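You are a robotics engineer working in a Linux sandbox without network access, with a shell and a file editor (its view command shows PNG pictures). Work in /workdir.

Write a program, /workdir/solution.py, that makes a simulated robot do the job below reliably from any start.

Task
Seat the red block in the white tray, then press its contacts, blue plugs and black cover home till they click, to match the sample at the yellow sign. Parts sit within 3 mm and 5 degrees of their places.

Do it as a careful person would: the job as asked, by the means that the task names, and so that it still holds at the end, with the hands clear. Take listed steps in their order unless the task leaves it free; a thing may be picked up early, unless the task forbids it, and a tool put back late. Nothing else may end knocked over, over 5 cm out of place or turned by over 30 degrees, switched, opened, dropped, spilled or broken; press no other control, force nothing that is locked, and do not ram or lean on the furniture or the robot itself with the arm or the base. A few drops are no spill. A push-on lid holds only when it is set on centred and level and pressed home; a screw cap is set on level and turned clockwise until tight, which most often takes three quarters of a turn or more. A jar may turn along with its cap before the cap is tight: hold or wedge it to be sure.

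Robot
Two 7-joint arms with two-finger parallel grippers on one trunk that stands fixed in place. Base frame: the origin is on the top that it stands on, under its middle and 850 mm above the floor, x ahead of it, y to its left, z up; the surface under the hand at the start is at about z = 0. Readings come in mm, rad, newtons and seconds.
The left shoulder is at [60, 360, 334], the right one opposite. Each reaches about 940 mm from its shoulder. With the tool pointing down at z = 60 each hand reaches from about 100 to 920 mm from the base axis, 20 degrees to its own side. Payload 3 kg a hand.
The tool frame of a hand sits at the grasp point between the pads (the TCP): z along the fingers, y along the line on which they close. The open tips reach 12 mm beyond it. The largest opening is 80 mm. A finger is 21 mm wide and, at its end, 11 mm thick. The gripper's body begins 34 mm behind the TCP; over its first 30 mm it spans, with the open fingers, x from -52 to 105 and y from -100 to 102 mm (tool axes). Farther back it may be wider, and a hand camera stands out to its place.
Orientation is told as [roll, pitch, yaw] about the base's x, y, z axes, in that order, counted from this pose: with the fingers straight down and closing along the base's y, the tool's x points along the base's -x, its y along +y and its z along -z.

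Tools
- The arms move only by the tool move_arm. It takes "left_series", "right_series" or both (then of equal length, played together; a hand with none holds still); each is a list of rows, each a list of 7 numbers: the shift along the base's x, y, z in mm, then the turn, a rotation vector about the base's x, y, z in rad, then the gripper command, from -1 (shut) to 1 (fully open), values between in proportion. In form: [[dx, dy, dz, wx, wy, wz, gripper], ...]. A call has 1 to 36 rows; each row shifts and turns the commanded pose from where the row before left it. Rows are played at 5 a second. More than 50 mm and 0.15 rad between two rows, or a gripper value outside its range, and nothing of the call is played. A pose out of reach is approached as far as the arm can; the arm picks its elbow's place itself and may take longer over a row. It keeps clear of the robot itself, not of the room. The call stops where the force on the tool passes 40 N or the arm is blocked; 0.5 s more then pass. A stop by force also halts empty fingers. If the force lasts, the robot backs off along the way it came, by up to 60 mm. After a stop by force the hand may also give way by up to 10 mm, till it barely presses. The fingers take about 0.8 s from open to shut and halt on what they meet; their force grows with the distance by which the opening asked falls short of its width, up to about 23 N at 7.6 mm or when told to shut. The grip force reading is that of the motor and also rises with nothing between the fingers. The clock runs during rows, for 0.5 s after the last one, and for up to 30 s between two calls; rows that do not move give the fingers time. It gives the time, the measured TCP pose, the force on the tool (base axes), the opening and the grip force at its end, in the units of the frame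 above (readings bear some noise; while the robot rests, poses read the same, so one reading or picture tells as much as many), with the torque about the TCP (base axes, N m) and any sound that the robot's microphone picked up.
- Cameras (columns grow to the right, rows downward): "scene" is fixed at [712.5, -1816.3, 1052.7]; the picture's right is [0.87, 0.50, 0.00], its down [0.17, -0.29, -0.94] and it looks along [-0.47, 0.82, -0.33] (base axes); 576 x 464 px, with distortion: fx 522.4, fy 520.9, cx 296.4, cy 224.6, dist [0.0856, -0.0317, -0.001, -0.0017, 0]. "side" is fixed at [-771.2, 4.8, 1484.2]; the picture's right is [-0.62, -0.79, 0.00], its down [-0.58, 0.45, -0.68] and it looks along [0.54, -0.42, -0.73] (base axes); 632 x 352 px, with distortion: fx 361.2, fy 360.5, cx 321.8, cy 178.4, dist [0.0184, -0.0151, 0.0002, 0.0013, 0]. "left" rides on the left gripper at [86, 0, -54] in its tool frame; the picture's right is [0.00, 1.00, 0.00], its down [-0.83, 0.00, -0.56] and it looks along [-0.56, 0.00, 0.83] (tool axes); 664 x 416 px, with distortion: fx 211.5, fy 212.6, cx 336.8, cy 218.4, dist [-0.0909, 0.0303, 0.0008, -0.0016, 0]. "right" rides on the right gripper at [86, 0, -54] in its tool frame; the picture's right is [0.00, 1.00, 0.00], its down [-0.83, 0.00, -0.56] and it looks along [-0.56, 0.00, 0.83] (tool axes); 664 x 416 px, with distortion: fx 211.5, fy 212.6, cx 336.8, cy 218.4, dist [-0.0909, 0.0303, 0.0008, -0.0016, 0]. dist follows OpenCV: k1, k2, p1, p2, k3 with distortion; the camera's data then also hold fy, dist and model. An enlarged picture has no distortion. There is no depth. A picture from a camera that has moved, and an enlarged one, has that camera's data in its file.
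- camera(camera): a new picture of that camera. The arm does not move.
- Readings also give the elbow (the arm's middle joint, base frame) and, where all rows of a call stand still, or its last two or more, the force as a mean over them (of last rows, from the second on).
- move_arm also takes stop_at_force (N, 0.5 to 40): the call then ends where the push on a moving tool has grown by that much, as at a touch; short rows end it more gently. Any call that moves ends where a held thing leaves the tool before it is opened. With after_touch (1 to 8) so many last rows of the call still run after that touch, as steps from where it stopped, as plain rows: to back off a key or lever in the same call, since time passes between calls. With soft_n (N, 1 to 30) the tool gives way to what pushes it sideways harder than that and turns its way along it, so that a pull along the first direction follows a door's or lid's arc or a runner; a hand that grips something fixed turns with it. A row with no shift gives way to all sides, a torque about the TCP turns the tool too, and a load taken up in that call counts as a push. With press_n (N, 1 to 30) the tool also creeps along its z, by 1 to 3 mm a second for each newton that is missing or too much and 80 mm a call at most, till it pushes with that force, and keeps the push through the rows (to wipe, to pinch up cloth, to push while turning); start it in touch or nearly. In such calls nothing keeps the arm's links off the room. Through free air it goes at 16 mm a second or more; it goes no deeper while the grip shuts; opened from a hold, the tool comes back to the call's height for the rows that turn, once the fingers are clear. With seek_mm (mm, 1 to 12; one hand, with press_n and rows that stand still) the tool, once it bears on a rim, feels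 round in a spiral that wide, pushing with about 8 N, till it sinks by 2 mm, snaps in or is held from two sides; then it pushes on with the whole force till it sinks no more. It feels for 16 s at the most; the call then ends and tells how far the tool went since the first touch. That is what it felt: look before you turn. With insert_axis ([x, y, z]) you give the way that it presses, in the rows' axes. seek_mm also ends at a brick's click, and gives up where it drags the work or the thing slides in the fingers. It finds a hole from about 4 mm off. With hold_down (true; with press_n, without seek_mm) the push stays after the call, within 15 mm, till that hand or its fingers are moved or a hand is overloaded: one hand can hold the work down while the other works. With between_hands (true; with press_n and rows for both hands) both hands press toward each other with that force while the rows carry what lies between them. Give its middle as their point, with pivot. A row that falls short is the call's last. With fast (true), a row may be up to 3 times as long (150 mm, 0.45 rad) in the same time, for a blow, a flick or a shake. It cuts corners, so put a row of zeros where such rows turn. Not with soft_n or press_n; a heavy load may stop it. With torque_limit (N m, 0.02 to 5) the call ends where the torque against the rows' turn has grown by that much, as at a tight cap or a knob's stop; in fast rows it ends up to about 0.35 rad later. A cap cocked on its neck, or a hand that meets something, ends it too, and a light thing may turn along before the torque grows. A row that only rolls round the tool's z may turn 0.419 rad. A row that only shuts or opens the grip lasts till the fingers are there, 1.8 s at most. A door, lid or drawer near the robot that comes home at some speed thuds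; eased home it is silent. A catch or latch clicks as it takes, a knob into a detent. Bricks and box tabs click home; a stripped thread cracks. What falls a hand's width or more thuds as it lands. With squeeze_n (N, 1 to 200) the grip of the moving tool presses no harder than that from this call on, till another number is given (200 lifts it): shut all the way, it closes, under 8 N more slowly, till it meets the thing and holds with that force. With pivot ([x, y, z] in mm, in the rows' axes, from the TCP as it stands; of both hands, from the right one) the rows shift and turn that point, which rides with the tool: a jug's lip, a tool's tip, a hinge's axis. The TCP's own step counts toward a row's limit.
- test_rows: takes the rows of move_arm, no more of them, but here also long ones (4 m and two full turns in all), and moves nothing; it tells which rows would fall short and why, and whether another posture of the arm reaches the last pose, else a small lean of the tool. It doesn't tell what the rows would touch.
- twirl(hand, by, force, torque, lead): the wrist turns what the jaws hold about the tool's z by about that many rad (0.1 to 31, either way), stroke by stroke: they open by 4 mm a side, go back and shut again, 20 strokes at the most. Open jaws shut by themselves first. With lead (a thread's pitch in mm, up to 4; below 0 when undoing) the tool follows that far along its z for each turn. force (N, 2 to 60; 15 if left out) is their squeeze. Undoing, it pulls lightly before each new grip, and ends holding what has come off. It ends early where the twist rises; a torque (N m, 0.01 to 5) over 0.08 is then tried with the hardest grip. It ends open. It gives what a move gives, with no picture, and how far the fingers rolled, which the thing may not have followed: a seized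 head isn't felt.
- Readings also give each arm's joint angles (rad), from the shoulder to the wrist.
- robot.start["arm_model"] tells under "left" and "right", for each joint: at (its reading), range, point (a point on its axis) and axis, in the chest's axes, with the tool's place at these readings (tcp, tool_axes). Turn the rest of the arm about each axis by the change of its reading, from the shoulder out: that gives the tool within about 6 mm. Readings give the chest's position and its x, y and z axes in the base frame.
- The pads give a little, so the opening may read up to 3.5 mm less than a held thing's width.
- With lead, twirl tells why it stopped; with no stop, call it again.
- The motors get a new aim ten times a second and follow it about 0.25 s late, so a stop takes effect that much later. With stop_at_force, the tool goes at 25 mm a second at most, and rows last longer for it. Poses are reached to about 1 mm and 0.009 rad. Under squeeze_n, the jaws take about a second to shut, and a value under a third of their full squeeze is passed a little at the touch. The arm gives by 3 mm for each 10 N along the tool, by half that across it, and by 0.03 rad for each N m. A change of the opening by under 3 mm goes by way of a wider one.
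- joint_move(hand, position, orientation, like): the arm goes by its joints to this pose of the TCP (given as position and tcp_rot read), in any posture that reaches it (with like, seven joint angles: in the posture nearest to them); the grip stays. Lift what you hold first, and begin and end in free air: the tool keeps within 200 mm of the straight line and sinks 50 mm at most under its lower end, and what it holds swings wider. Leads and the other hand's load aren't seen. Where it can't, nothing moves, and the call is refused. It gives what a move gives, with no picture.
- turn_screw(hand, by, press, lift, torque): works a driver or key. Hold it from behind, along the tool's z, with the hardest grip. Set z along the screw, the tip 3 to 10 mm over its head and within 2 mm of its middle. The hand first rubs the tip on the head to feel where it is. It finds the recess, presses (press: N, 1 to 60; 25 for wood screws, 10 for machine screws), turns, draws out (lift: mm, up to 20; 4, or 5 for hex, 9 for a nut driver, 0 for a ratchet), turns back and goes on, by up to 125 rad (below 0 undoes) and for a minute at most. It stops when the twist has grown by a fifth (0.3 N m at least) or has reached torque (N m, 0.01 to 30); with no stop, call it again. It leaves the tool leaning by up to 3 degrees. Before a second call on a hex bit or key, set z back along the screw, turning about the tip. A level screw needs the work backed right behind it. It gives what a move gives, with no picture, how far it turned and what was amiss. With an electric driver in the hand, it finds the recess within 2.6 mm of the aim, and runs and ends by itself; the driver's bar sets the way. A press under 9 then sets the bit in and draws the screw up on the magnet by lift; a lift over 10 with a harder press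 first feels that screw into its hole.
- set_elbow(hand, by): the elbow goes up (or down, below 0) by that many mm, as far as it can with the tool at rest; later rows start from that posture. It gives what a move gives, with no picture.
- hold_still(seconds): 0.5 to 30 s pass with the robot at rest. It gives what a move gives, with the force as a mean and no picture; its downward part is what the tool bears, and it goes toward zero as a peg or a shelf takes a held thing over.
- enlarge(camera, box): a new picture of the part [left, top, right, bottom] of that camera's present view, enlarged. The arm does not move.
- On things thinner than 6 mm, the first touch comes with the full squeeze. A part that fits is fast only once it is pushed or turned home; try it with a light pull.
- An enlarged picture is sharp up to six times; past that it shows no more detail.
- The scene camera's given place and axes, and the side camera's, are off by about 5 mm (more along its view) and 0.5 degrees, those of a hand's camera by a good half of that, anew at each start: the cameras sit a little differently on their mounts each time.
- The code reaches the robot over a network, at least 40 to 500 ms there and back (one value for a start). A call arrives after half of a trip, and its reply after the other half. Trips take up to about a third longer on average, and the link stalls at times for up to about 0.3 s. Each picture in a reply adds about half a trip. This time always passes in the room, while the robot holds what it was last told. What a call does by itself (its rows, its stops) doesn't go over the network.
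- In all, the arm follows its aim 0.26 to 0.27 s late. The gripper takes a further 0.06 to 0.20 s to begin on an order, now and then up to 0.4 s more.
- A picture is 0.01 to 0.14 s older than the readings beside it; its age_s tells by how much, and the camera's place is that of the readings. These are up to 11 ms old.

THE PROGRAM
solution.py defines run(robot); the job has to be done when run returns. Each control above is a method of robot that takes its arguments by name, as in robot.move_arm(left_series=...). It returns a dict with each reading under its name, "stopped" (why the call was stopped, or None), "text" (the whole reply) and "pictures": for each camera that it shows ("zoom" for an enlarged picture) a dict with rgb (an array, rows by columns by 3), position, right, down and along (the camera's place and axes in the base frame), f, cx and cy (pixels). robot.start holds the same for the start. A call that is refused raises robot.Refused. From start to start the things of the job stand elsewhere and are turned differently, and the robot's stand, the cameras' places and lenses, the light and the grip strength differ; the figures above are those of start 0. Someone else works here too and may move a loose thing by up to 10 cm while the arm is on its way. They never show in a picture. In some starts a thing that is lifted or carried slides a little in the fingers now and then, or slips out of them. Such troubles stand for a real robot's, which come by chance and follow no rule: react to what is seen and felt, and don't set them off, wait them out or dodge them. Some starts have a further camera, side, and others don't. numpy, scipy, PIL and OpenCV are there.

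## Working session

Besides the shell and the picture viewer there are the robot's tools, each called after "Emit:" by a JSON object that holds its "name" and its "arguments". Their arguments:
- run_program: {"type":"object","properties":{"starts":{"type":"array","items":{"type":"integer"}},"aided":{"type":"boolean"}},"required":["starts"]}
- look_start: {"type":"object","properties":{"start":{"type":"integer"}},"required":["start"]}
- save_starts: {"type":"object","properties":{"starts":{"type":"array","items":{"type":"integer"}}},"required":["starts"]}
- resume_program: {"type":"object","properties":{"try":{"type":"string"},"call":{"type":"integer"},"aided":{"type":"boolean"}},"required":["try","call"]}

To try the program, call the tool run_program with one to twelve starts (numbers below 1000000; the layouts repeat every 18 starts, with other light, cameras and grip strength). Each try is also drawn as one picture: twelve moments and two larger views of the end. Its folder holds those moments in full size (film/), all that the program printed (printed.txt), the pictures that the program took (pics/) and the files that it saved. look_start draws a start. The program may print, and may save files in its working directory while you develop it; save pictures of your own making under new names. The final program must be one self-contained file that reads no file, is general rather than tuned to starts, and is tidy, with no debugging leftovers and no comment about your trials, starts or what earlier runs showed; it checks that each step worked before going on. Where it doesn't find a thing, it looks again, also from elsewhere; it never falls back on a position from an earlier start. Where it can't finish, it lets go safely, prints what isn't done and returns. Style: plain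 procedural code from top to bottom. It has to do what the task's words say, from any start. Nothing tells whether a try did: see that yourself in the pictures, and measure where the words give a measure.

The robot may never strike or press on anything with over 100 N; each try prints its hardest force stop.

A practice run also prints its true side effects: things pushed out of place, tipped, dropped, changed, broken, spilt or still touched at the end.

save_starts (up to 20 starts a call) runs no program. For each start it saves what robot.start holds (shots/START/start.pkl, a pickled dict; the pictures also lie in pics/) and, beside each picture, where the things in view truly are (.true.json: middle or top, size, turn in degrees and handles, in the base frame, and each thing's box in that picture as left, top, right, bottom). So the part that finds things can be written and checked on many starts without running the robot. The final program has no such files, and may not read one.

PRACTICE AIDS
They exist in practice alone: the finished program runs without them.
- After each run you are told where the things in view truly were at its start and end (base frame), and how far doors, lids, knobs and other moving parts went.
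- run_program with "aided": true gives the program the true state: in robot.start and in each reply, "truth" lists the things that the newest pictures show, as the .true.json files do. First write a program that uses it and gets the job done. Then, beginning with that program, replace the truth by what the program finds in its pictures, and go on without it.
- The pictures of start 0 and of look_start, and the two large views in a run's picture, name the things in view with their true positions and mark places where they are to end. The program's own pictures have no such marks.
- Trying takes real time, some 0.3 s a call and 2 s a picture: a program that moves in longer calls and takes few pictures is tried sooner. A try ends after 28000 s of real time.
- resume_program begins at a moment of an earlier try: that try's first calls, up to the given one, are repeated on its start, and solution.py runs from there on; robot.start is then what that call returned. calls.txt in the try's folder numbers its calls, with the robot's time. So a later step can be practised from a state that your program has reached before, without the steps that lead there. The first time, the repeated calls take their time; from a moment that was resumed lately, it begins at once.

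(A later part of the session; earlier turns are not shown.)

```bash
cd /workdir && cat src/e_look.py
```

```text
# ---------------------------------------------------------------- looking

def camera_pose(picture):
    axes = np.stack([picture["right"], picture["down"], picture["along"]], axis=1)
    return np.array(picture["position"], float), Rotation.from_matrix(axes).as_matrix()


def note_mount(cell, hand, picture):
    """Adds a picture's pose to the running mean of where the camera sits on the tool."""
    cell.photos[hand] += 1
    mount = compose(inverse(tool_pose(cell, hand)), camera_pose(picture))
    cell.mount[hand] = blend(cell.mount.get(hand, mount), mount, 1 / cell.photos[hand])


def photograph(cell, hand, points):
    """An enlarged picture of the part of the hand camera's view that holds these points."""
    lens = cell.robot.start["pictures"][hand]
    rays = local(compose(tool_pose(cell, hand), cell.mount[hand]), points)
    rays = (rays[:, :2] / np.maximum(rays[:, 2:], 1.0)).clip(-1.5, 1.5)
    uv = rays * (1 + lens["dist"][0] * (rays ** 2).sum(1, keepdims=True).clip(0, 1)) * lens["f"] + [lens["cx"], lens["cy"]]
    size = np.array(lens["rgb"].shape[1::-1])
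    low, high = np.clip(uv.min(0), 0, size - 40), np.clip(uv.max(0), 40, size)
    shot = cell.robot.enlarge(camera=hand, box=[int(round(v)) for v in (*low, *high)])["pictures"]["zoom"]
    note_mount(cell, hand, shot)
    given, rgb = camera_pose(shot), shot["rgb"].astype(np.float32)
    tool = compose(given, inverse(cell.mount[hand]))
    screens = finger_boxes(tool, cell.now[hand + "_width"]) + palm_boxes(tool)[:1]
    sharpness = shot["f"] / np.linalg.norm(np.mean(points, axis=0) - given[0])
    return {"rgb": rgb, "edges": edge_field(rgb, max(1.1, 0.6 * sharpness)), "f": shot["f"],
            "centre": np.array([shot["cx"], shot["cy"]]), "given": given, "tool": tool, "screens": screens,
            "load": [(body[0], body[1] + 2.0) for body in load_boxes(cell, hand, tool)],
            "pose": compose(given, cell.correction.get(hand, ORIGIN))}


def around(pose, x, y, low, high):
    return corners(box(pose, (-x, -y, low), (x, y, high)))


def view_pose(cell, hand, target, yaw, pitch, distance):
    """The tool pose from which the camera has the target in the middle of its free view."""
    tool = tool_at(np.zeros(3), yaw, pitch)
    eye = compose(tool, cell.mount[hand])
    return shifted(tool, target - eye[0] - distance * unit(eye[1] @ [0, -0.25, 1]))


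def look_from(cell, hand, poses, points, count):
    """Pictures of these points from the first few of the poses that are clear, in reach and well apart."""
    pics = []
    for pose in poses:
        if len(pics) == count:
            break
        fresh = not near_any(place(pose, cell.mount[hand][0]), [pic["given"][0] for pic in pics], 85)
        if fresh and gap(hand_shape(cell, hand), pose, obstacles(cell)) > 20 and travel(cell, hand, pose):
            pics.append(photograph(cell, hand, points))
    return pics


def in_sight(cell, hand, tool, points):
    """Tells for each point whether the camera would see it, past the fingers and their load, with the tool at this pose."""
    eye = compose(tool, cell.mount[hand])
    x, y, z = local(eye, points).T
    screens = finger_boxes(tool, max(cell.opening[hand], cell.now[hand + "_width"])) + load_boxes(cell, hand, tool)
    return (abs(x) < z) & (-0.8 * z < y) & (y < 0.5 * z) & ~blocked([(pose, half + 5) for pose, half in screens], eye[0], points)


def close_views(cell, hand, spot):
    """Tool poses from which the camera sees this spot from close by, the handiest first."""
    tool, parts, views = tool_pose(cell, hand), boxes_of(cell.parts.items()), []
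    yaw = heading(spot - SHOULDER[hand]) + EASY_YAW[hand] + to_polar(hand, tool)[5]
    for twist, pitch, back, side in itertools.product(range(-135, 181, 45), (0, -20, 20), (90, 30, 140), (60, -60, 0, 130, -130)):
        eye = spot + turn(yaw + twist) @ [-back, side, 175.0]
        pose = tool_at(np.zeros(3), yaw + twist, pitch)
        pose = shifted(pose, eye - place(pose, cell.mount[hand][0]))
        if in_sight(cell, hand, pose, spot + 20 * np.array([EX, EY, -EX, -EY])).all() and not blocked(parts, eye, spot):
            turning = abs(to_polar(hand, pose)[5] - to_polar(hand, tool)[5])
            views.append((turning / 90 + abs(pitch) / 15 + abs(np.hypot(back, side) - 110) / 25
                          + 3 * strain(hand, pose) ** 4 + np.linalg.norm(pose[0] - tool[0]) / 1000, pose))
    return [pose for _, pose in sorted(views, key=lambda view: view[0]) if strain(hand, pose) < 0.97]


def inspect(cell, spot, points):
    """Two close pictures of these points, from different sides."""
    for hand in (cell.hand, OTHER[cell.hand]):
        use_hand(cell, hand)
        pics = look_from(cell, hand, close_views(cell, hand, spot), points, 2)
        if len(pics) == 2:
            return pics
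    return []


def views_of(cell, hand, target, angles):
    easy = heading(target - SHOULDER[hand]) + EASY_YAW[hand]
    return [view_pose(cell, hand, target, easy + yaw, pitch, distance) for yaw, pitch, distance in angles]


def mark_position(pic, pose, mark):
    """Where the picture shows the tray's yellow dot (mark 0) or the recess of one of its screws."""
    radius, step = (4.5, 0.15) if mark == 0 else (1.4, 0.15)
    grid = place(pose, ground_grid(TRAY_MARKS[mark], 2 * radius + 2.4, step, TRAY_MARKS[mark][2]))
    rgb = sample(pic["rgb"], project(pic, grid))
    signal = rgb[..., :2].mean(-1) - rgb[..., 2] if mark == 0 else -rgb.mean(-1)
    r = np.linalg.norm(ground_grid((0, 0), round(1.8 * radius / step) * step, step, 0.0), axis=-1)
    disc, near = np.clip((radius - r) / 0.5 + 0.5, 0, 1), r < 1.6 * radius
    score = cv2.matchTemplate(signal, ((disc - disc[near].mean()) * near).astype(np.float32), cv2.TM_CCORR)
    top = np.maximum(score - (score.max() - 0.1 * np.ptp(score)), 0)
    i, j = np.array(ndimage.center_of_mass(top)) + len(r) // 2
    return project(pic, sample(grid.astype(np.float32), np.array([j, i])))


def calibrate(cell, hand):
    """Finds how the hand's camera really sits on its mount, from the tray's marks seen from several sides."""
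    centre = place(cell.parts["tray"], [0, 0, 24])
    angles = [(-100, 0, 200), (0, 30, 220), (100, 0, 190), (10, 0, 170), (-55, 10, 220), (55, 10, 220), (-20, 15, 260)]
    pics = look_from(cell, hand, views_of(cell, hand, centre, angles), around(cell.parts["tray"], 84, 56, 24, 24), 4)
    screens = boxes_of(seated_pins(cell) + [part for part in cell.parts.items() if part[0] == "block"])
    seen = []
    for pic in pics:
        tray = find_part([pic], "tray", centre, 90, screens=screens)
        if tray is not None:
            tray = fit([pic], model_of("tray"), tray, (3, 3, 5, 1, 1, 2), (1.5, 1, 0.7), screens)
            shown = in_view(pic, place(tray, TRAY_MARKS), screens)
            seen += [(pic, mark, mark_position(pic, tray, mark)) for mark in np.flatnonzero(shown)]

    def unpack(x):
        return (x[:3], Rotation.from_rotvec(x[3:6] / 1000).as_matrix()), flat_pose(*x[6:8], 0, x[8])

    def misses(x):
        correction, tray = unpack(x)
        marks = place(tray, TRAY_MARKS)
        errors = [(project(dict(pic, pose=compose(pic["given"], correction)), marks[mark]) - uv)
                  * np.linalg.norm(marks[mark] - pic["given"][0]) / pic["f"] for pic, mark, uv in seen]
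        return np.r_[np.ravel(errors), x[:3] / 30, x[3:6] / 50]

    x = np.r_[np.zeros(6), centre[:2], heading(cell.parts["tray"][1][:, 0])]
    for loss in ("soft_l1", "cauchy"):
        x = least_squares(misses, x, loss=loss, f_scale=0.2).x
    if (np.linalg.norm(misses(x)[:-6].reshape(-1, 2), axis=1) < 0.5).sum() < 10:
        raise Trouble("the tray's marks were not seen well enough to check the camera")
    cell.correction[hand], cell.parts["tray"] = unpack(x)


def use_hand(cell, hand):
    rest(cell, OTHER[hand])
    cell.hand = hand
    if hand not in cell.correction:
        calibrate(cell, hand)


def note_part(cell, name, pose):
    cell.parts[name] = pose
    if name == "block" and cell.joined:
        cell.parts["tray"] = shifted(pose, -POCKET_FLOOR * EZ)


def find_parts(cell, pics, names, centre, half):
    for name in names:
        pair = ("tray", "block") if cell.joined and name == "block" else (name,)
        others = [part for part in cell.parts.items() if part[0] not in pair]
        pose = find_part(pics, name, centre, half, boxes_of(others), POCKET_FLOOR * (len(pair) - 1))
        if pose is not None:
            note_part(cell, name, pose)


def get_bearings(cell):
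    """Finds the sample, the tray and the block from high above the table."""
    rest(cell, "left")
    wanted = ("sample", "tray", "block")
    for x, y, yaw in ((400, -50, 45), (400, 150, 45), (450, -300, 0), (550, -50, 20), (330, -100, 90)):
        spot = flat_pose(x, y, 0, yaw)
        for pic in look_from(cell, "right", [view_pose(cell, "right", spot[0], yaw, 14, 480)], around(spot, 260, 470, 0, 0), 1):
            find_parts(cell, [pic], wanted, spot[0], 430)
        if all(name in cell.parts for name in wanted):
            cell.area = work_area(cell)
            return calibrate(cell, "right")
    raise Trouble("not found: " + ", ".join(name for name in wanted if name not in cell.parts))


def overlook(cell, area, half, height, count):
    """Pictures of a patch of the table from places round it; each call uses other places."""
    cell.surveys += 1
    hand, poses = cell.hand, []
    area = min((area, compose(area, flat_pose(0, 0, 0, 180))),
               key=lambda frame: abs(to_polar(hand, tool_at(frame[0], heading(frame[1][:, 0])))[5]))
    for angle in 47.0 * cell.surveys + np.array([0, 180, 90, 270, 45, 225, 135, 315]):
        offset = turn(angle) @ EX * [0.25, 0.45, 0] * height + height * EZ
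        tool = tool_at(np.zeros(3), heading(area[1][:, 0]), 19 + np.degrees(np.arctan2(offset[0], height)))
        poses.append(shifted(tool, place(area, offset) - place(tool, cell.mount[hand][0])))
    pics = look_from(cell, hand, poses, around(area, *half, 0, 40), count)
    return pics if len(pics) > 1 else []


def note_pins(cell, pics, centre, half, count, least):
    """Replaces what is known of the loose pins in this square by what the pictures show."""
    known = [pose for kind, pose, _ in cell.pins if np.abs(middle(kind, pose) - centre)[:2].max() < half]
    found = [(kind, pose, score) for kind, pose, score in find_pins(pics, centre, half, cell.parts, count, known)
             if score > (SURE if near_any(middle(kind, pose), cell.tried, 10) else least)]
    fresh = [middle(*pin[:2]) for pin in found]
    cell.pins = found + [pin for pin in cell.pins if np.abs(middle(*pin[:2]) - centre)[:2].max() > half - 12
                         and not near_any(middle(*pin[:2]), fresh, 10)]


def near_any(point, others, distance):
    return any(np.linalg.norm(point - other) < distance for other in others)


def work_area(cell):
    """A frame in the middle of the table's used part, with y along the row of parts and x away from the robot."""
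    row = cell.parts["sample"][0] - cell.parts["block"][0]
    centre, across = cell.parts["block"][0] + 0.45 * row, unit(np.cross(row, EZ))
    across *= np.sign(across @ centre)
    return flat_pose(*(centre - 40 * across)[:2], 0, heading(across))


def missing_parts(cell):
    held = [load.name for load in cell.load.values()]
    return [name for name in ("block", "cover") if name not in cell.parts and name not in held]


def survey(cell):
    """Looks for the parts and pins anew, over the whole work area at once."""
    use_hand(cell, "right")
    pics = overlook(cell, cell.area, (210, 330), 390, 4)
    if pics:
        held = [load.name for load in cell.load.values()] + ["sample"] + ["tray"] * cell.joined
        find_parts(cell, pics, [name for name in SIZE if name not in held], cell.area[0], 360)
        note_pins(cell, pics, cell.area[0], 290, 24, 0.1)


def search_patch(cell, spot):
    """Looks more closely round one spot, also for parts that do not lie flat."""
    pics = overlook(cell, (spot * [1, 1, 0], cell.area[1]), (130, 150), 290, 3)
    if pics:
        find_parts(cell, pics, missing_parts(cell), spot, 190)
        for name in missing_parts(cell):
            pose = find_propped_part(pics, name, spot, cell.parts["sample"])
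            if pose is not None:
                cell.parts[name] = pose
        note_pins(cell, pics, spot, 135, 14, 0.15)


def search(cell, round_):
    """Looks where something was lost; else over the whole work area, at once or patch by patch in turn."""
    if cell.lost is not None:
        spot, cell.lost = cell.lost, None
        search_patch(cell, spot)
    elif round_ % 3 < 2:
        survey(cell)
    else:
        for x, y in ((-120, 230), (-120, 0), (-120, -230), (120, -230), (120, 0), (120, 230)):
            search_patch(cell, place(cell.area, [x, y, 0]))


def read_sample(cell):
    """Notes the kind of pin in each hole of the sample."""
    pose = cell.parts["sample"]
    target, front = place(pose, [0, 0, 50]), heading(pose[1][:, 1])
    for hand in ("right", "left"):
        use_hand(cell, hand)
        poses = [view_pose(cell, hand, target, front + yaw, pitch, 220) for yaw, pitch in (
            (180, 34), (100, 0), (-100, 0), (60, 0), (-60, 0), (0, 0), (140, 20), (-140, 20))]
        pics = look_from(cell, hand, poses, around(pose, 78, 48, 24, 66), 2)
        pose = find_part(pics, "sample", target, 90) if pics else None
        if pose is not None:
            cell.parts["sample"] = pose
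            cell.pattern = [pin_kind(pics, compose(pose, (hole + 4.5 * EZ, np.eye(3))), sign_boxes(pose)) for hole in HOLES]
            return
        pose = cell.parts["sample"]
    raise Trouble("the sample could not be read")
```

```bash
cd /workdir && cat src/f_skills.py
```

```text
# ---------------------------------------------------------------- picking up

def tip_depth(pitch):
    """How far below the TCP the lowest corner of the fingers lies."""
    return 12.0 * np.cos(np.radians(pitch)) + 10.5 * abs(np.sin(np.radians(pitch)))


def upright(pose, point, share=1.0):
    """The pose after it has been turned about one of its points towards the vertical."""
    rotation = blend(pose, (pose[0], swing(pose[1][:, 2], EZ) @ pose[1]), share)[1]
    return place(pose, point) - rotation @ point, rotation


def part_grasps(name, pose):
    shares = (0, 0.5, 1) if tilt(pose) > 4 else (0,)
    for share, lift, yaw, x, pitch, opening in itertools.product(
            shares, (0, 4.5), (0, 180), (0, -12, 12, -24, 24, -33, 33, -42, 42), (0, -15, 15, -28, 28), (68, 58)):
        frame = upright(pose, np.array([x, 0, 17.0]), share)
        tool = compose(frame, tool_at((x, 0, FINGERTIPS_AT[name] + lift + tip_depth(pitch)), yaw, pitch))
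        askew = abs(90 - angle_between(tool[1][:, 1], pose[1][:, 2]))
        if askew < 13 and angle_between(tool[1][:, 2], -pose[1][:, 2]) < 30:
            yield abs(x) / 8 + max(pitch / 3, -pitch / 5) + (opening < 60) + 3 * share + lift / 2 + askew / 5, tool, opening


def pin_grasps(kind, pose):
    if tilt(pose) > 45:
        spot = place(pose, [0, 0, 4.0])
        for opening in (24, 16, 11):
            yield 8 - opening / 3, tool_at([*spot[:2], max(13.3, spot[2] + 7)], heading(pose[1][:, 2])), opening
        return
    frame = pose if tilt(pose) > 3 else upright(pose, np.array([0, 0, 26.0]))
    for yaw, pitch, opening in itertools.product(range(0, 360, 15), range(-36, 37, 12), (22, 14)):
        tool = compose(frame, tool_at((0, 0, FINGERTIPS_AT[kind] + tip_depth(pitch)), yaw, pitch))
        yield abs(pitch) / 8 + 1.5 * (opening < 20), tool, opening


def seating_cost(cell, hand, held):
    """The cost of bringing a thing that is held like this to the handiest of the seats that it is meant for."""
    if held[1][2, 2] > -0.5:
        hand, held = OTHER[hand], inverse(tool_at(34 * EZ, 0))
    least = min(effort(hand, compose(seat, inverse(held))) for seat in cell.seats)
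    return 3 * least ** 4 + 50 * (least > 0.97)


def repeats(cell, hand, tool):
    """How often a grip like this one has been tried before."""
    return sum(other == hand and np.linalg.norm(pose[0] - tool[0]) < 15 and np.abs(pose[1] - tool[1]).max() < 0.3
               for other, pose in cell.grips)


def hover_over(cell, name, pose):
    """Brings the handiest hand just above a thing, and gives that hand and its pose for the grip."""
    options = [(cost + 4 * repeats(cell, hand, tool), hand, tool, opening)
               for cost, tool, opening in (pin_grasps if name in PIN_LENGTH else part_grasps)(name, pose) for hand in SHOULDER]
    for hand, tool, opening in ranked(cell, options, pose, 0.8, lambda hand, tool: seating_cost(cell, hand, compose(inverse(tool), pose))):
        use_hand(cell, hand)
        cell.opening[hand] = opening
        back = -tool[1][:, 2] if name in SIZE else EZ if tilt(pose) > 45 else pose[1][:, 2]
        if travel(cell, hand, at_height(shifted(tool, 29 * back), HOVER_HEIGHT), [tool]):
            cell.grips.append((hand, tool))
            return hand, tool
    raise Trouble("there is no room to take it")


def take(cell, name, pose, pics):
    """Grips a thing that these pictures show, after a last look at it, and gives the hand that holds it."""
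    hand, tool = hover_over(cell, name, pose)
    cell.pins = [pin for pin in cell.pins if pin[1] is not pose]
    cell.parts.pop(name, None)
    model, bodies = model_of(name), thing_boxes(name, pose)
    last = photograph(cell, hand, np.concatenate([corners(body, 8.0) for body in bodies]))
    found = fit(pics + [last], model, pose, (1.5, 1.5, 1, 2, 2, 0.01 if name in PIN_LENGTH else 2), (1.5, 1, 0.7))
    if quality([last], model, fit([last], model, found, (1, 1, 0.01, 0.01, 0.01, 0.01), (1, 0.7))) < 0.25:
        cell.lost = pose[0]
        raise Trouble("it is no longer where it was")
    tool = shifted(tool, (middle(name, found) - middle(name, pose)) * [1, 1, 0])
    move(cell, hand, tool, 8.0, stop_at_force=4.0)
    if tool_pose(cell, hand)[0][2] > tool[0][2] + 3:
        cell.lost = pose[0]
        raise Trouble("the fingers did not get down to it")
    if name in PIN_LENGTH and tilt(found) < 3:
        found = upright(found, np.array([0, 0, 21.0]))
    close_on(cell, hand, name, found, found[0])
    return hand


def close_on(cell, hand, name, pose, home):
    """Shuts the fingers on a thing and notes how the pads have lined it up between them."""
    position, rotation = compose(inverse(tool_pose(cell, hand)), pose)
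    if name in PIN_LENGTH:
        side = unit(EY - rotation[1, 2] * rotation[:, 2])
        rotation = np.stack([np.cross(side, rotation[:, 2]), side, rotation[:, 2]], axis=1)
        width = 2 * (SHANK_RADIUS if rotation[2, 2] > -0.5 else PIN_RADIUS[name])
    else:
        width = SIZE[name][1]
    opening, measured = cell.opening[hand], set_fingers(cell, hand, 0.0)
    if not width - 3.5 < measured < width + 1.5:
        set_fingers(cell, hand, opening)
        cell.lost = home
        raise Trouble("the fingers did not close on it")
    lined = swing(rotation[:, 1], np.sign(rotation[1, 1]) * EY)
    cell.load[hand] = SimpleNamespace(name=name, pose=(lined @ position * [1, 0, 1], lined @ rotation), width=measured, home=home)


def release(cell, hand, by):
    set_fingers(cell, hand, cell.load.pop(hand).width + by)


def fetch_part(cell, name):
    for round_ in range(6):
        if name not in cell.parts:
            search(cell, round_)
            continue
        expected = cell.parts[name]
        pics = inspect(cell, place(expected, [0, 0, SIZE[name][2] + 2]), around(expected, 72, 62, 0, 40))
        spread = (5, 5, 0.5, 0.01, 0.01, 5) if tilt(expected) < 1 and abs(expected[0][2]) < 3 else (5, 5, 3, 4, 4, 5)
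        pose = best_part(pics, name, [expected], spread, ()) if pics else None
        if pose is None:
            cell.lost = cell.parts.pop(name)[0]
        else:
            cell.parts[name] = pose
            note_pins(cell, pics, pose[0], 62, 8, SURE)
            return take(cell, name, pose, pics)
    raise Trouble("it was not found")


def appeal(cell, pin, kind):
    """How worthwhile it is to go and look at this possible pin."""
    tries = sum(np.linalg.norm(middle(*pin[:2]) - spot) < 10 for spot in cell.tried)
    return min(pin[2], 0.55) * 0.75 ** tries * (1.0 if pin[0] == kind else 0.3)


def fetch_pin(cell, kind):
    round_ = 0
    while round_ < 6:
        choice = [pin for pin in cell.pins if appeal(cell, pin, kind) > (0.2 if round_ < 2 else 0.12)]
        if not choice or cell.lost is not None:
            round_ += cell.lost is None
            search(cell, round_ - 1)
            continue
        expected = max(choice, key=lambda pin: appeal(cell, pin, kind))
        spot = middle(*expected[:2])
        cell.tried.append(spot)
        pics = inspect(cell, spot, around((spot, np.eye(3)), 42, 42, -spot[2], 46 - spot[2]))
        if pics:
            note_pins(cell, pics, spot, 40, 6, SURE if round_ < 2 else 0.26)
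            for name, pose, _ in cell.pins:
                if name == kind and np.linalg.norm(middle(kind, pose) - spot) < 25:
                    return take(cell, kind, pose, pics)
    raise Trouble("no more of them were found")


def measure_load(cell, hand):
    """Measures how the block or the cover has slid and turned between the pads, if its top is in good view."""
    load = cell.load[hand]
    model, top = model_of(load.name), SIZE[load.name][2]
    pic = dict(photograph(cell, hand, around(load_pose(cell, hand), 58, 27, top - 12, top)), load=[])
    held, grip, best = compose(pic["tool"], load.pose), inverse(load.pose)[0], 0.5
    for x, z, angle in sorted(itertools.product((0, -4, 4), (0, -3, -6, -9, -12, 3), range(-18, 19, 6)), key=np.linalg.norm):
        pose = compose(held, (grip - turn(0, angle) @ grip + [x, 0, z], turn(0, angle)))
        pose = fit([pic], model, pose, (2, 0.7, 3, 1, 4, 1), (2, 1.5, 1, 0.6, 0.4))
        score = quality([pic], model, pose) * (local(pose, pic["pose"][0])[2] > top + 30)
        if score > best:
            best, load.pose = score, compose(inverse(pic["tool"]), pose)
        if best > 0.65:
            break


def hand_over(cell, giver):
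    """The hand that has taken a lying pin by its shank offers its head to the other hand."""
    taker, load, side = OTHER[giver], cell.load[giver], 1 if giver == "right" else -1
    if taker not in cell.correction:
        use_hand(cell, taker)
    rest(cell, taker)
    if not travel(cell, giver, tool_at(MEETING, 90 * side, -45)):
        raise Trouble("the hands could not meet")
    pin, facing = load_pose(cell, giver), tool_at(MEETING, -90 * side, -45)[1]
    cell.opening[taker] = 22.0

    def grip_pose(back):
        return place(pin, [0, 0, FINGERTIPS_AT[load.name] + 12 + back]), swing(-facing[:, 2], pin[1][:, 2]) @ facing

    if not travel(cell, taker, grip_pose(130), [grip_pose(0)]):
        raise Trouble("the hands could not meet")
    pics = []
    for back, aside in ((70, 50), (45, 0)):
        move(cell, taker, shifted(grip_pose(back), aside * EX))
        pics.append(photograph(cell, taker, around(pin, 25, 25, -5, 50)))
    screens = finger_boxes(tool_pose(cell, giver), load.width)
    pin = fit(pics, model_of(load.name), pin, (3, 3, 3, 6, 6, 0.01), (4, 3, 2, 1, 0.7), screens)
    try:
        if move(cell, taker, grip_pose(0), 8.0, stop_at_force=4.0):
            raise Trouble("the hands touched each other")
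        close_on(cell, taker, load.name, pin, load.home)
    except Trouble:
        move(cell, taker, grip_pose(130))
        raise
    release(cell, giver, 12.0)
    nudge(cell, giver, -90 * tool_pose(cell, giver)[1][:, 2])
    use_hand(cell, taker)
    return taker


# ---------------------------------------------------------------- assembling

def holder(cell):
    return next(iter(cell.load), None)


def aim(cell, hand, target):
    """The tool pose that brings the load to the target pose."""
    return compose(target, inverse(cell.load[hand].pose))


def lower(cell, hand, goal, step, force):
    """Lowers the tool towards the goal till it meets this force, and gives the height that is left."""
    move(cell, hand, shifted(goal, -0.4 * force * EZ * (force > 5)), step, stop_at_force=force)
    return tool_pose(cell, hand)[0][2] - goal[0][2]


def refit_base(cell, pic, name):
    """Measures the tray, or the block in it, once more."""
    screens, model = boxes_of(seated_pins(cell)), model_of(name)
    pose = fit([pic], model, cell.parts[name], (3, 3, 0.1, 0.01, 0.01, 2), (2.5, 1.5, 1, 0.6, 0.5), screens)
    if quality([pic], model, pose, screens) > 0.4:
        note_part(cell, name, pose)
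    elif not cell.base_doubted:
        cell.base_doubted = True
        survey(cell)
        raise Trouble("the tray is no longer where it was")
    cell.base_doubted = False


def aim_for(cell, pose, yaws):
    """Notes the seats that the next load is meant for: this pose, turned by any of these angles."""
    cell.seats = [compose(pose, flat_pose(0, 0, 0, yaw)) for yaw in yaws]


def bring_over(cell, hand, base, height):
    """Carries the block or the cover over its seat, measures both, and gives the pose of the seat."""
    use_hand(cell, hand)
    outline = model_of(base)(cell.parts[base], None)[0]
    options = [(0.0, hand, aim(cell, hand, shifted(seat, 9 * EZ)), 58) for seat in cell.seats]
    for _, tool, _ in ranked(cell, options, cell.parts[base], -1.0):
        looks = [shifted(tool, turn(angle) @ [aside, 0, 60]) for aside in (30, 55, 80, 105) for angle in range(0, 360, 30)]
        looks.sort(key=lambda pose: -min(0.8, in_sight(cell, hand, pose, outline).mean()) + 0.2 * strain(hand, pose) ** 4
                   + np.linalg.norm(pose[0] - tool[0]) / 1000)
        if any(travel(cell, hand, pose, [shifted(tool, 40 * EZ), tool]) for pose in looks[:12]):
            break
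    else:
        put_down(cell, hand)
        raise Trouble("its seat is out of reach with this grip")
    yaw = 180 * (compose(tool, cell.load[hand].pose)[1][:, 0] @ cell.parts[base][1][:, 0] < 0)
    refit_base(cell, photograph(cell, hand, around(cell.parts[base], 76, 48, 24, 24)), base)
    seat = compose(cell.parts[base], flat_pose(0, 0, height, yaw))
    if not travel(cell, hand, aim(cell, hand, shifted(seat, 50 * EZ))):
        raise Trouble("the hand did not get there")
    measure_load(cell, hand)
    return seat


def feel_in(cell, hand, width, force):
    """Feels round for the opening with the load bearing on its rim, and pushes the load in."""
    play(cell, hand, [cell.aimed[hand]] * 2, press_n=force, seek_mm=width, insert_axis=[0.0, 0.0, -1.0])


def height_over(cell, hand, pose):
    return load_pose(cell, hand)[0][2] - pose[0][2]


def seat_block(cell):
    aim_for(cell, shifted(cell.parts["tray"], POCKET_FLOOR * EZ), [0])
    hand = holder(cell) or fetch_part(cell, "block")
    cell.vacated.append(cell.load[hand].home)
    seat = bring_over(cell, hand, "tray", POCKET_FLOOR)
    lower(cell, hand, aim(cell, hand, shifted(seat, 13 * EZ)), 8.0, 5.0)
    if all(lower(cell, hand, aim(cell, hand, seat), 2.0, force) > 3.5 for force in (7.0, 9.0)):
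        feel_in(cell, hand, 3.0, 6.0)
    if height_over(cell, hand, seat) > 3.5:
        raise Trouble("it did not go into the pocket")
    release(cell, hand, 9.0)
    cell.parts["block"] = seat
    pics = inspect(cell, place(seat, [0, 0, 26]), around(seat, 76, 48, 9, 24))
    found = best_part(pics, "block", [seat], (3, 3, 3, 3, 3, 3), ()) if pics else None
    if found is None or np.abs(place(found, HOLES) - place(seat, HOLES))[:, 2].max() > 2.5:
        cell.lost = cell.parts.pop("block")[0]
        raise Trouble("it does not sit flat in the tray")
    cell.joined = True
    note_part(cell, "block", flat_pose(*found[0][:2], seat[0][2], heading(found[1][:, 0])))


def clear_cover(cell):
    """Moves the cover to the place that the block has left, if the seated pins would be in the way of taking it."""
    later = SimpleNamespace(**dict(vars(cell), seated=dict(enumerate(cell.pattern))))
    if not holder(cell):
        pose = cell.parts.get("cover")
        if pose is None or any(ranked(SimpleNamespace(**dict(vars(later), pins=[])), [
                (cost, hand, tool, opening) for cost, tool, opening in part_grasps("cover", pose) if cost < 5 for hand in SHOULDER], pose)):
            return
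    aim_for(cell, flat_pose(*cell.vacated[0][:2], 0, 0), range(0, 360, 45))
    hand = holder(cell) or fetch_part(cell, "cover")
    cover, options = shape_of(thing_boxes("cover", ORIGIN), 6.0), []
    for x, y, yaw in itertools.product((0, -15, 15), (0, -15, 15), range(0, 360, 15)):
        goal = flat_pose(*cell.vacated[0][:2] + [x, y], 0, yaw)
        room = gap(cover, goal, obstacles(cell))
        if room > 5:
            options.append((np.hypot(x, y) / 10 + max(0, 25 - room) / 4, hand, aim(cell, hand, goal), 68))
    found = any(travel(cell, hand, shifted(tool, 45 * EZ), [tool]) for _, tool, _ in ranked(later, options, None))
    if found:
        cell.parts["cover"] = set_down(cell, hand)
    else:
        put_down(cell, hand)


def line_up_pin(cell, hand, hole):
    """Brings the pin over its hole, measures the block, and gives the tool's pose with the pin seated."""
    use_hand(cell, hand)
    aim_for(cell, hole_pose(cell, hole, -SHANK), range(0, 360, 15))
    options = [(0.0, hand, aim(cell, hand, seat), 13) for seat in cell.seats]
    if not any(travel(cell, hand, shifted(tool, 56 * EZ), [tool]) for _, tool, _ in ranked(cell, options, cell.parts["block"], -1.5)):
        put_down(cell, hand)
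        raise Trouble("its hole is out of reach with this grip")
    refit_base(cell, photograph(cell, hand, around(cell.parts["block"], 56, 29, 24, 24)), "block")
    return aim(cell, hand, (hole_pose(cell, hole, -SHANK)[0], upright(load_pose(cell, hand), np.zeros(3))[1]))


def press(cell, hand, top, opening, force):
    """Presses down with the fingertips at this pose, and gives the height at which they came to rest above it."""
    cell.opening[hand] = opening
    for tool in sorted((compose(top, tool_at(12 * EZ, yaw)) for yaw in (0, 180)), key=lambda pose: strain(hand, pose)):
        if travel(cell, hand, shifted(tool, 25 * EZ), [tool]):
            height = lower(cell, hand, tool, 3.0, force)
            nudge(cell, hand, 35 * EZ)
            return height
    raise Trouble("it is out of reach for pressing")


def seat_pin(cell, hole, kind):
    if hole in cell.seated:
        return press_pin(cell, cell.hand, hole)
    aim_for(cell, hole_pose(cell, hole, -SHANK), range(0, 360, 45))
    hand = holder(cell) or fetch_pin(cell, kind)
    if cell.load[hand].pose[1][2, 2] > -0.5:
        hand = hand_over(cell, hand)
    tool, clicks = line_up_pin(cell, hand, hole), cell.clicks
    lower(cell, hand, shifted(tool, 22 * EZ), 8.0, 4.0)
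    left = lower(cell, hand, shifted(tool, 9 * EZ), 2.0, 7.0) + 9
    if cell.clicks == clicks and left > SHANK - 3:
        feel_in(cell, hand, 5.0, 12.0)
        tool = cell.aimed[hand][0] * [1, 1, 0] + tool[0] * EZ, tool[1]
        left = cell.aimed[hand][0][2] - tool[0][2]
    if cell.clicks == clicks and left < SHANK - 3:
        left = lower(cell, hand, shifted(tool, -2 * EZ), 2.5, 16.0)
    if cell.clicks == clicks and left > 10:
        nudge(cell, hand, 40 * EZ)
        cell.misses += 1
        if cell.misses % 2 == 0:
            put_down(cell, hand)
        raise Trouble("it did not go into its hole")
    release(cell, hand, 6.0)
    cell.seated[hole] = kind
    nudge(cell, hand, 40 * EZ)
    if cell.clicks == clicks:
        press_pin(cell, hand, hole)


def press_pin(cell, hand, hole):
    clicks = cell.clicks
    head = compose(hole_pose(cell, hole, PIN_LENGTH[cell.seated[hole]] - SHANK), flat_pose(0, 0, 0, 0))
    height = press(cell, hand, head, 0.0, 22.0)
    if height < -4:
        del cell.seated[hole]
        cell.lost = head[0]
        raise Trouble("it is not in its hole")
    if cell.clicks == clicks and height > 1.2:
        raise Trouble("it did not click home")


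def seat_cover(cell):
    if not cell.covered:
        aim_for(cell, shifted(cell.parts["tray"], COVER_SEAT * EZ), [0, 180])
        hand = holder(cell) or fetch_part(cell, "cover")
        seat = bring_over(cell, hand, "block", COVER_SEAT - POCKET_FLOOR)
        lower(cell, hand, aim(cell, hand, shifted(seat, 40 * EZ)), 8.0, 5.0)
        if all(lower(cell, hand, aim(cell, hand, shifted(seat, 10 * EZ)), 2.5, force) > 7 for force in (4.0, 9.0)):
            nudge(cell, hand, 30 * EZ)
            raise Trouble("it did not go over the pins")
        release(cell, hand, 9.0)
        cell.parts["cover"], cell.covered = seat, True
        nudge(cell, hand, 35 * EZ)
    seat, clicks = cell.parts["cover"], cell.clicks
    for x in (0, -30, 30):
        height = press(cell, cell.hand, compose(seat, flat_pose(x, 0, SIZE["cover"][2], 0)), 38.0, 30.0)
        if cell.clicks > clicks and height < 1.5:
            break
    pics = inspect(cell, place(seat, [0, 0, 22]), around(seat, 76, 48, -4, 37))
    found = best_part(pics, "cover", [seat], (3, 3, 3, 3, 3, 3), boxes_of(seated_pins(cell))) if pics else None
    if found is None or np.abs(place(found, HOLES) - place(seat, HOLES)).max() > 2.0:
        raise Trouble("it does not sit flat on the block")


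def set_down(cell, hand):
    """Lowers the load till it touches, lets it go and gives its pose."""
    nudge(cell, hand, -(load_pose(cell, hand)[0][2] + 2) * EZ, 3.0, stop_at_force=3.5)
    pose = load_pose(cell, hand)
    release(cell, hand, 12.0)
    return pose


def put_down(cell, hand):
    """Sets the load down where it was taken from, or else where the hand is."""
    load, pose = cell.load[hand], load_pose(cell, hand)
    if load.pose[1][2, 2] > -0.5:
        goal = tool_at([*load.home[:2], HOVER_HEIGHT], heading(load.home - SHOULDER[hand]) + EASY_YAW[hand])
    else:
        goal = aim(cell, hand, (load.home + 15 * EZ, upright(pose, np.zeros(3))[1]))
    travel(cell, hand, goal)
    cell.lost = set_down(cell, hand)[0]


# ---------------------------------------------------------------- the job

def attempt(cell, what, step, *arguments):
    """Runs a step and tells whether it worked."""
    try:
        step(cell, *arguments)
        return True
    except (Trouble, cell.robot.Refused) as trouble:
        print(f"{what}: {trouble}")
        return False


def persist(cell, what, step, *arguments):
    """Tries a step till it works, a few times at the most, and tells whether it did. The hands end empty."""
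    done = any(attempt(cell, what, step, *arguments) for _ in range(6))
    for hand in list(cell.load):
        attempt(cell, "letting go", put_down, hand)
    return done


def make_room(cell):
    persist(cell, "moving the cover aside", clear_cover)


def run(robot):
    cell = SimpleNamespace(
        robot=robot, now={}, aimed={}, opening={hand: 80.0 for hand in SHOULDER}, hand="right", load={}, clicks=0,
        mount={}, photos={hand: 0 for hand in SHOULDER}, correction={}, area=None, surveys=0, lost=None,
        tried=[], grips=[], misses=0, parts={}, pins=[], pattern=[], seated={}, seats=[], vacated=[],
        base_doubted=False, joined=False, covered=False)
    note(cell, robot.start)
    for hand in SHOULDER:
        cell.aimed[hand] = tool_pose(cell, hand)
        note_mount(cell, hand, robot.start["pictures"][hand])
    undone = ["the whole job"]
    if all(persist(cell, "looking", step) for step in (get_bearings, survey, read_sample)):
        pins = [(f"{kind} pin {hole + 1}", seat_pin, hole, kind) for hole, kind in enumerate(cell.pattern)]
        stages = [[("block", seat_block)], [("room for the cover", make_room)], [pin for pin in pins if pin[3] != "blue"],
                  [pin for pin in pins if pin[3] == "blue"], [("cover", seat_cover)]]
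        for stage in stages:
            for _ in range(2):
                stage[:] = [step for step in stage if not persist(cell, *step)]
            if stage:
                break
        undone = [step[0] for stage in stages for step in stage]
    for hand in SHOULDER:
        persist(cell, "clearing the hands", rest, hand)
    print("Not done: " + ", ".join(undone) if undone else "Done.")
```

```bash
cd /workdir && cat dev.py dbg.py sub.py t20.py t21.py; cat x7.py; nproc; ls runs | tail -20
```

```text
import numpy as np,cv2,pickle,time,glob,sys
src=''.join(open(f).read() for f in sorted(glob.glob('/workdir/src/*.py')))
exec(compile(src,'src','exec'))
from util import montage
np.set_printoptions(precision=2,suppress=True,linewidth=200)
def pics_of(run):
    d=glob.glob(f'/workdir/runs/{run}*')[0]; return pickle.load(open(d+'/pics.pkl','rb'))
def ready(p):
    rgb=p['rgb'].astype(np.float32); return dict(p,rgb=rgb,edges=edge_field(rgb,max(1.1,0.6*p['sharp'])))
def draw(pic,edges,k=1,im=None,col=(0,255,0)):
    if im is None: im=cv2.resize(pic['rgb'].astype(np.uint8)[...,::-1],None,fx=k,fy=k,interpolation=cv2.INTER_CUBIC)
    P,T,w=edges; ok=(w>0)&in_view(dict(pic,load=[]),P)
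    for u in project(pic,P[ok]): cv2.circle(im,tuple(((u+0.5)*k-0.5).round().astype(int)),1 if k>1 else 0,col,-1)
    return im
def show(ims,cols=2,scale=1.0):
    import os
    if os.path.exists('/tmp/m.png'): os.remove('/tmp/m.png')
    montage([np.ascontiguousarray(i['rgb'][...,::-1]).astype(np.uint8) if isinstance(i,dict) else i for i in ims],'/tmp/m.png',cols,scale)
if __name__=='__main__':
    P=pics_of(sys.argv[1]); show([P[int(i)] for i in sys.argv[2:]])


# ======== development wrappers (not part of the final program)
import pickle, time, traceback
np.set_printoptions(precision=1, suppress=True, linewidth=200)
LOGF = open('trace.txt', 'w'); PICS = []; CELL = []; T0 = time.time()
def fmt(v):
    if isinstance(v, tuple) and len(v) == 2 and isinstance(v[1], np.ndarray) and v[1].shape == (3, 3):
        e = Rotation.from_matrix(v[1] if v[1][2, 2] > 0 else v[1] @ TOOL_DOWN).as_euler('ZYX', degrees=True)
        return '<%s|%s>' % (' '.join('%.1f' % x for x in v[0]), ' '.join('%.1f' % x for x in e))
    if isinstance(v, SimpleNamespace): return '.'
    if isinstance(v, dict): return 'pic%d' % v['id'] if 'id' in v else '{..}'
    if isinstance(v, (list, tuple)): return '[' + ','.join(fmt(x) for x in v[:14]) + ']'
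    if isinstance(v, np.ndarray): return str(v) if v.size < 7 else 'arr'
    if isinstance(v, float): return '%.2f' % v
    return str(v)
def log(*a):
    c = CELL[0].now.get('clock', 0) if CELL else 0
    LOGF.write('%6.1f ' % c + ' '.join(x if isinstance(x, str) else fmt(x) for x in a) + '\n'); LOGF.flush()
def wrap_fn(name, before=None, after=None):
    f = globals()[name]
    def g(*a, **k):
        if before: before(*a, **k)
        r = f(*a, **k)
        if after: after(r, *a, **k)
        return r
    globals()[name] = g
_print = print
def print(*a):
    _print('%.0f' % CELL[0].now.get('clock', 0), *a); log('PRINT', *[str(x) for x in a])
LAST = {}
def _note(c, r):
    CELL or CELL.append(c); LAST['text'] = r['text']
wrap_fn('note', _note)
def _play(r, c, h, poses, **o):
    t = tool_pose(c, h); extra = [l[:70] for l in LAST['text'].split('\n') if not l.startswith(('left', 'right', 'chest', 'clock', 'truth'))]
    log('  play', h[0], len(poses), str(o.get('stop_at_force', '')), t, 'err', t[0] - poses[-1][0], 'F', np.array(c.now[h + '_contact_force']), 'w', c.now[h + '_width'], 'e%.0f' % _elb(c, h), np.array(c.now[h + '_elbow']).round(), str(extra or ''))
wrap_fn('play', None, _play)
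def _photo(p, c, h, pts):
    p['id'] = len(PICS); PICS.append({k: (v.astype(np.uint8) if k == 'rgb' else v) for k, v in p.items() if k != 'edges'}); PICS[-1]['sharp'] = p['f'] / np.linalg.norm(np.mean(pts, axis=0) - p['given'][0])
    PICS[-1]['state'] = dict(pins=list(c.pins), parts=dict(c.parts), seated=dict(c.seated), load={k: dict(vars(v)) for k, v in c.load.items()}, hand=h, truth=c.now.get('truth'))
    log('  photo', p['id'], h[0], 'settle', p['tool'][0] - tool_pose(c, h)[0])
wrap_fn('photograph', None, _photo)
wrap_fn('way_to', None, lambda r, c, h, g, then=(): r is None and log('  noway', h[0], g, 'strain', float(max(strain(h, p) for p in (g, *then))), LAST.pop('test', '')[:400].replace('\n', ' ')))
wrap_fn('find_part', None, lambda r, pics, n, *a, **k: log(' find_part', pics, n, r, r and float(quality(pics, model_of(n), r))))
wrap_fn('find_pins', None, lambda r, pics, *a: log(' find_pins', pics, ' '.join('%s%s:%.2f' % (k[0], fmt(np.r_[middle(k, p), tilt(p)]), q) for k, p, q in r)))
FP = []
wrap_fn('find_pins', lambda pics, c, h, parts, n, g: FP.append((CELL[0].now['clock'], [p['id'] for p in pics], c, h, dict(parts), n, list(g))))
wrap_fn('calibrate', None, lambda r, c, h: log('calib', h, c.correction[h], c.parts['tray']))
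wrap_fn('hover_over', None, lambda r, c, n, p: log(' grasp', n, p, r, c.opening[r[0]]))
wrap_fn('read_sample', None, lambda r, c: log('pattern', c.pattern))
wrap_fn('close_on', None, lambda r, c, h, *a: log(' closed', c.load[h].pose, c.load[h].width))
wrap_fn('measure_load', None, lambda r, c, h: log(' held', c.load[h].pose))
wrap_fn('feel_in', None, lambda r, c, h, *a: log(' feel', str([l[:200] for l in LAST['text'].split('\n') if not l.startswith(('left', 'right', 'chest', 'clock', 'truth'))])))
def _elb(c, h):
    side = unit(np.cross(EZ, tool_pose(c, h)[0] - SHOULDER[h])); return float((c.now[h + '_elbow'] - SHOULDER[h]) @ side)
_re = raise_elbow
def raise_elbow(c, h, allowed):
    e0, t0 = _elb(c, h), c.now['clock']; _re(c, h, allowed)
    if c.now['clock'] != t0: log(' elbow', e0, '->', _elb(c, h), np.array(c.now[h + '_elbow']), str(c.now['stopped']))
wrap_fn('refit_base', None, lambda r, c, p, n: log(' base', p, c.parts[n], float(quality([p], model_of(n), c.parts[n], boxes_of(seated_pins(c))))))
wrap_fn('best_part', None, lambda r, pics, n, g, sp, sc: len(g) == 1 and log(' best_part', pics, n, r, r and float(quality(pics, model_of(n), r, sc))))
wrap_fn('find_propped_part', None, lambda r, pics, n, *a: log(' propped', pics, n, r, r and float(quality(pics, model_of(n), r))))
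wrap_fn('lower', None, lambda r, *a: log(' lower', float(r)))
for _n in ('seat_block', 'seat_pin', 'seat_cover', 'survey', 'search_patch', 'hand_over', 'put_down', 'press_pin', 'clear_cover'):
    wrap_fn(_n, lambda c, *a, _n=_n, **k: log('==', _n, *a, 'real %.0f cpu %.0f' % (time.time() - T0, time.process_time())))
_run = run
class Spy:
    def __init__(self, r): self.r = r
    def __getattr__(self, k): return getattr(self.r, k)
    def test_rows(self, **k):
        r = self.r.test_rows(**k); LAST['test'] = 'n%d ' % len(list(k.values())[0]) + r['text']; return r
def run(robot):
    try: _run(Spy(robot))
    finally:
        pickle.dump(PICS, open('pics.pkl', 'wb')); pickle.dump(FP, open('fp.pkl', 'wb')); _print('real %.0f cpu %.0f pics %d clicks %d' % (time.time() - T0, time.process_time(), len(PICS), CELL[0].clicks))
def sub(f,a,b,n=1):
    p='/workdir/src/'+[x for x in __import__('os').listdir('/workdir/src') if x.startswith(f)][0]
    s=open(p).read()
    assert s.count(a)>=1, ('missing',a[:60])
    assert s.count(a)==n, ('count',s.count(a),a[:60])
    open(p,'w').write(s.replace(a,b))
from dev import *
import re,os
from multiprocessing import Pool
def reals(d):
    out=[];L=open(d+'/trace.txt').read().split('\n');last=None
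    for l in L:
        m=re.match(r'\s*([\d.]+)\s+grasp (silver|gold|blue) <(\S+) (\S+) (\S+)\|(\S+) (\S+) (\S+)>',l)
        if m:
            R=Rotation.from_euler('ZYX',[float(v) for v in m.group(6,7,8)],degrees=True).as_matrix()
            ax=R[:,2]; foot=np.array([float(v) for v in m.group(3,4,5)])
            last=(float(m[1]),m[2],foot,abs(float(m[7]))+abs(float(m[8]))>45)
        elif ' grasp ' in l: last=None
        if ' closed ' in l and last: out.append(last); last=None
    return out
def job(d):
    P=pickle.load(open(d+'/pics.pkl','rb')); FP=pickle.load(open(d+'/fp.pkl','rb')); R=reals(d); rows=[]
    for t,ids,c,half,parts,n,g in FP:
        if t>570 or half>100 and t>60: continue
        pics=[ready(P[i]) for i in ids]; w=[without(p,parts) for p in pics]; taken=boxes_of(parts.items())+trunk_boxes()
        found=find_pins(pics,c,half,parts,n,g)
        for k,pose,q in found:
            if q<0.2: continue
            dist=min([np.linalg.norm((r[2]-pose[0])[:2]) for r in R if r[0]>t-1]+[999])
            sw=np.array([support(p,model_of(k)(pose,p['pose'][0]),taken) for p in w]); sa=np.array([support(p,model_of(k)(pose,p['pose'][0]),taken) for p in pics])
            near=min([np.linalg.norm(middle(k,pose)-middle(*o[:2])) for o in found if o[2]>q]+[999])
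            rows.append(dict(run=d[-3:],t=t,half=half,kind=k,q=q,dist=dist,pos=middle(k,pose),tilt=tilt(pose),sw=sw,sa=sa,near=near,ids=ids))
    return rows
if __name__=='__main__':
    with Pool(2) as p: rows=sum(p.map(job,sorted(glob.glob('runs/022_*'))),[])
    pickle.dump(rows,open('/tmp/rows.pkl','wb'))
import pickle,numpy as np
np.set_printoptions(precision=2,suppress=True,linewidth=200)
rows=pickle.load(open('/tmp/rows.pkl','rb'))
def line(r): return '%s t%3.0f h%d %s q%.2f d%.0f near%.0f %s tilt%.0f frac%.2f per%s all%.2f'%(r['run'],r['t'],r['half'],r['kind'][0],r['q'],r['dist'],r['near'],r['pos'].round(),r['tilt'],r['sw'][:,1].sum()/r['sa'][:,1].sum(),r['sw'][:,0]/(r['sw'][:,1]+2),r['sa'][:,0].sum()/(r['sa'][:,1].sum()+5))
for name,sel in (('close',lambda r:r['half']<100),('far',lambda r:r['half']>100)):
    a=[r for r in rows if sel(r)]; real=[r for r in a if r['dist']<6]; gh=[r for r in a if r['dist']>=6]
    print(name,len(real),len(gh),'real q',np.percentile([r['q'] for r in real],[0,5,25,50]),'ghost>.33',sum(r['q']>.33 for r in gh),'>.26',sum(r['q']>.26 for r in gh))
    for r in sorted(real,key=lambda r:r['q'])[:7]: print(' R',line(r))
    for r in sorted(gh,key=lambda r:-r['q'])[:22]: print(' G',line(r))

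def run(robot):
    np.set_printoptions(precision=2, suppress=True, linewidth=200)
    key='right_joint angles'
    def show(n,r): print(n, r['clock'], r['right_position'], np.array(r['right_tcp_rot']), np.array(r[key]), r['right_elbow'], r['stopped'])
    def plain(r,dz=0,dx=0):
        q = r[key]; pose = np.array(r['right_position'])+[dx,0,dz], Rotation.from_euler('xyz', r['right_tcp_rot']).as_matrix() @ TOOL_DOWN
        pol = to_polar('right', pose)
        like = [np.radians(pol[1]), q[1]*np.cos(q[2]), 0, q[3], 0, q[5], -np.radians(pol[5]+45)]
        try:
            r = robot.joint_move(hand='right', position=[float(v) for v in pose[0]], orientation=list(r['right_tcp_rot']), like=[float(v) for v in like])
            print('  like',np.array(like)); show('  plain',r)
        except robot.Refused as e: print('refused', e)
        return r
    r = robot.move_arm(left_series=[[0,40,10,0,0,0,1]]*8, right_series=[[-15,20,-15,0,0,0.08,1]]*8); show('moved',r)
    r = robot.set_elbow(hand='right', by=-120); show('down',r)
    r = plain(r); 
    r = plain(r,30)
    r = robot.set_elbow(hand='right', by=-120); show('down',r)
    r = robot.move_arm(right_series=[[-20,0,15,0,0,0.0,1]]*8); show('moved',r)
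    r = robot.move_arm(right_series=[[20,0,-15,0,0,0.0,1]]*8); show('moved',r)
    r = plain(r,10)
    r = robot.joint_move(hand='right', position=[float(v) for v in np.array(r['right_position'])+[0,0,20]], orientation=list(r['right_tcp_rot']), like=[-2.3,-0.3,2.8,2.2,0,1,0]); show('wound',r)
    r = robot.set_elbow(hand='right', by=150); show('up',r)
    r = plain(r)
    r = plain(r,20)
2
021_start16
021_start17
021_start2
021_start3
021_start4
021_start6
022_start199
022_start200
022_start201
022_start202
022_start203
022_start204
022_start205
022_start206
022_start207
022_start208
022_start212
022_start213
023_start200
024_start2
```

```bash
cd /workdir && head -c 5000 runs/022_start202/printed.txt; echo; grep -n -m60 -E "take|fetch_pin|put_down|note_pins|TROUBLE|seat_pin" runs/022_start202/trace.txt | cut -c1-260
```

```text
406 silver pin 7: its hole is out of reach with this grip
618 silver pin 7: it is not in its hole
673 silver pin 7: its hole is out of reach with this grip
747 silver pin 7: its hole is out of reach with this grip
1426 blue pin 5: no more of them were found
1791 blue pin 5: no more of them were found
2148 blue pin 5: no more of them were found
2487 blue pin 5: no more of them were found
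2831 blue pin 5: no more of them were found
3198 blue pin 5: no more of them were found
3592 blue pin 5: no more of them were found
3981 blue pin 5: no more of them were found
4325 blue pin 5: no more of them were found
4694 blue pin 5: no more of them were found
5042 blue pin 5: no more of them were found
5377 blue pin 5: no more of them were found
5395 Not done: blue pin 5, cover
real 9016 cpu 2640 pics 638 clicks 7

85: 148.3 == seat_pin 0 silver real 345 cpu 47
139: 222.2 == seat_pin 1 gold real 481 cpu 55
162: 255.0 == seat_pin 2 silver real 552 cpu 61
185: 289.8 == seat_pin 5 silver real 622 cpu 66
224: 354.2 == seat_pin 6 silver real 745 cpu 71
265: 390.5 == put_down left real 848 cpu 83
270: 406.0 == seat_pin 6 silver real 853 cpu 83
365: 618.5 == seat_pin 6 silver real 1262 cpu 167
410: 657.6 == put_down left real 1356 cpu 184
415: 673.4 == seat_pin 6 silver real 1362 cpu 185
473: 729.4 == put_down left real 1498 cpu 207
478: 746.6 == seat_pin 6 silver real 1504 cpu 207
586: 949.6 == seat_pin 7 gold real 1894 cpu 292
611: 994.4 == seat_pin 3 blue real 1962 cpu 300
640:1038.9 == seat_pin 4 blue real 2018 cpu 308
811:1426.5 == seat_pin 4 blue real 2671 cpu 530
974:1791.3 == seat_pin 4 blue real 3252 cpu 725
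1138:2147.8 == seat_pin 4 blue real 3806 cpu 917
1302:2486.6 == seat_pin 4 blue real 4263 cpu 1084
1466:2831.2 == seat_pin 4 blue real 4805 cpu 1259
1632:3198.2 == seat_pin 4 blue real 5429 cpu 1459
1798:3592.5 == seat_pin 4 blue real 6149 cpu 1672
1964:3980.9 == seat_pin 4 blue real 6821 cpu 1890
2128:4325.1 == seat_pin 4 blue real 7429 cpu 2071
2287:4694.1 == seat_pin 4 blue real 7970 cpu 2280
2454:5041.8 == seat_pin 4 blue real 8482 cpu 2455
```

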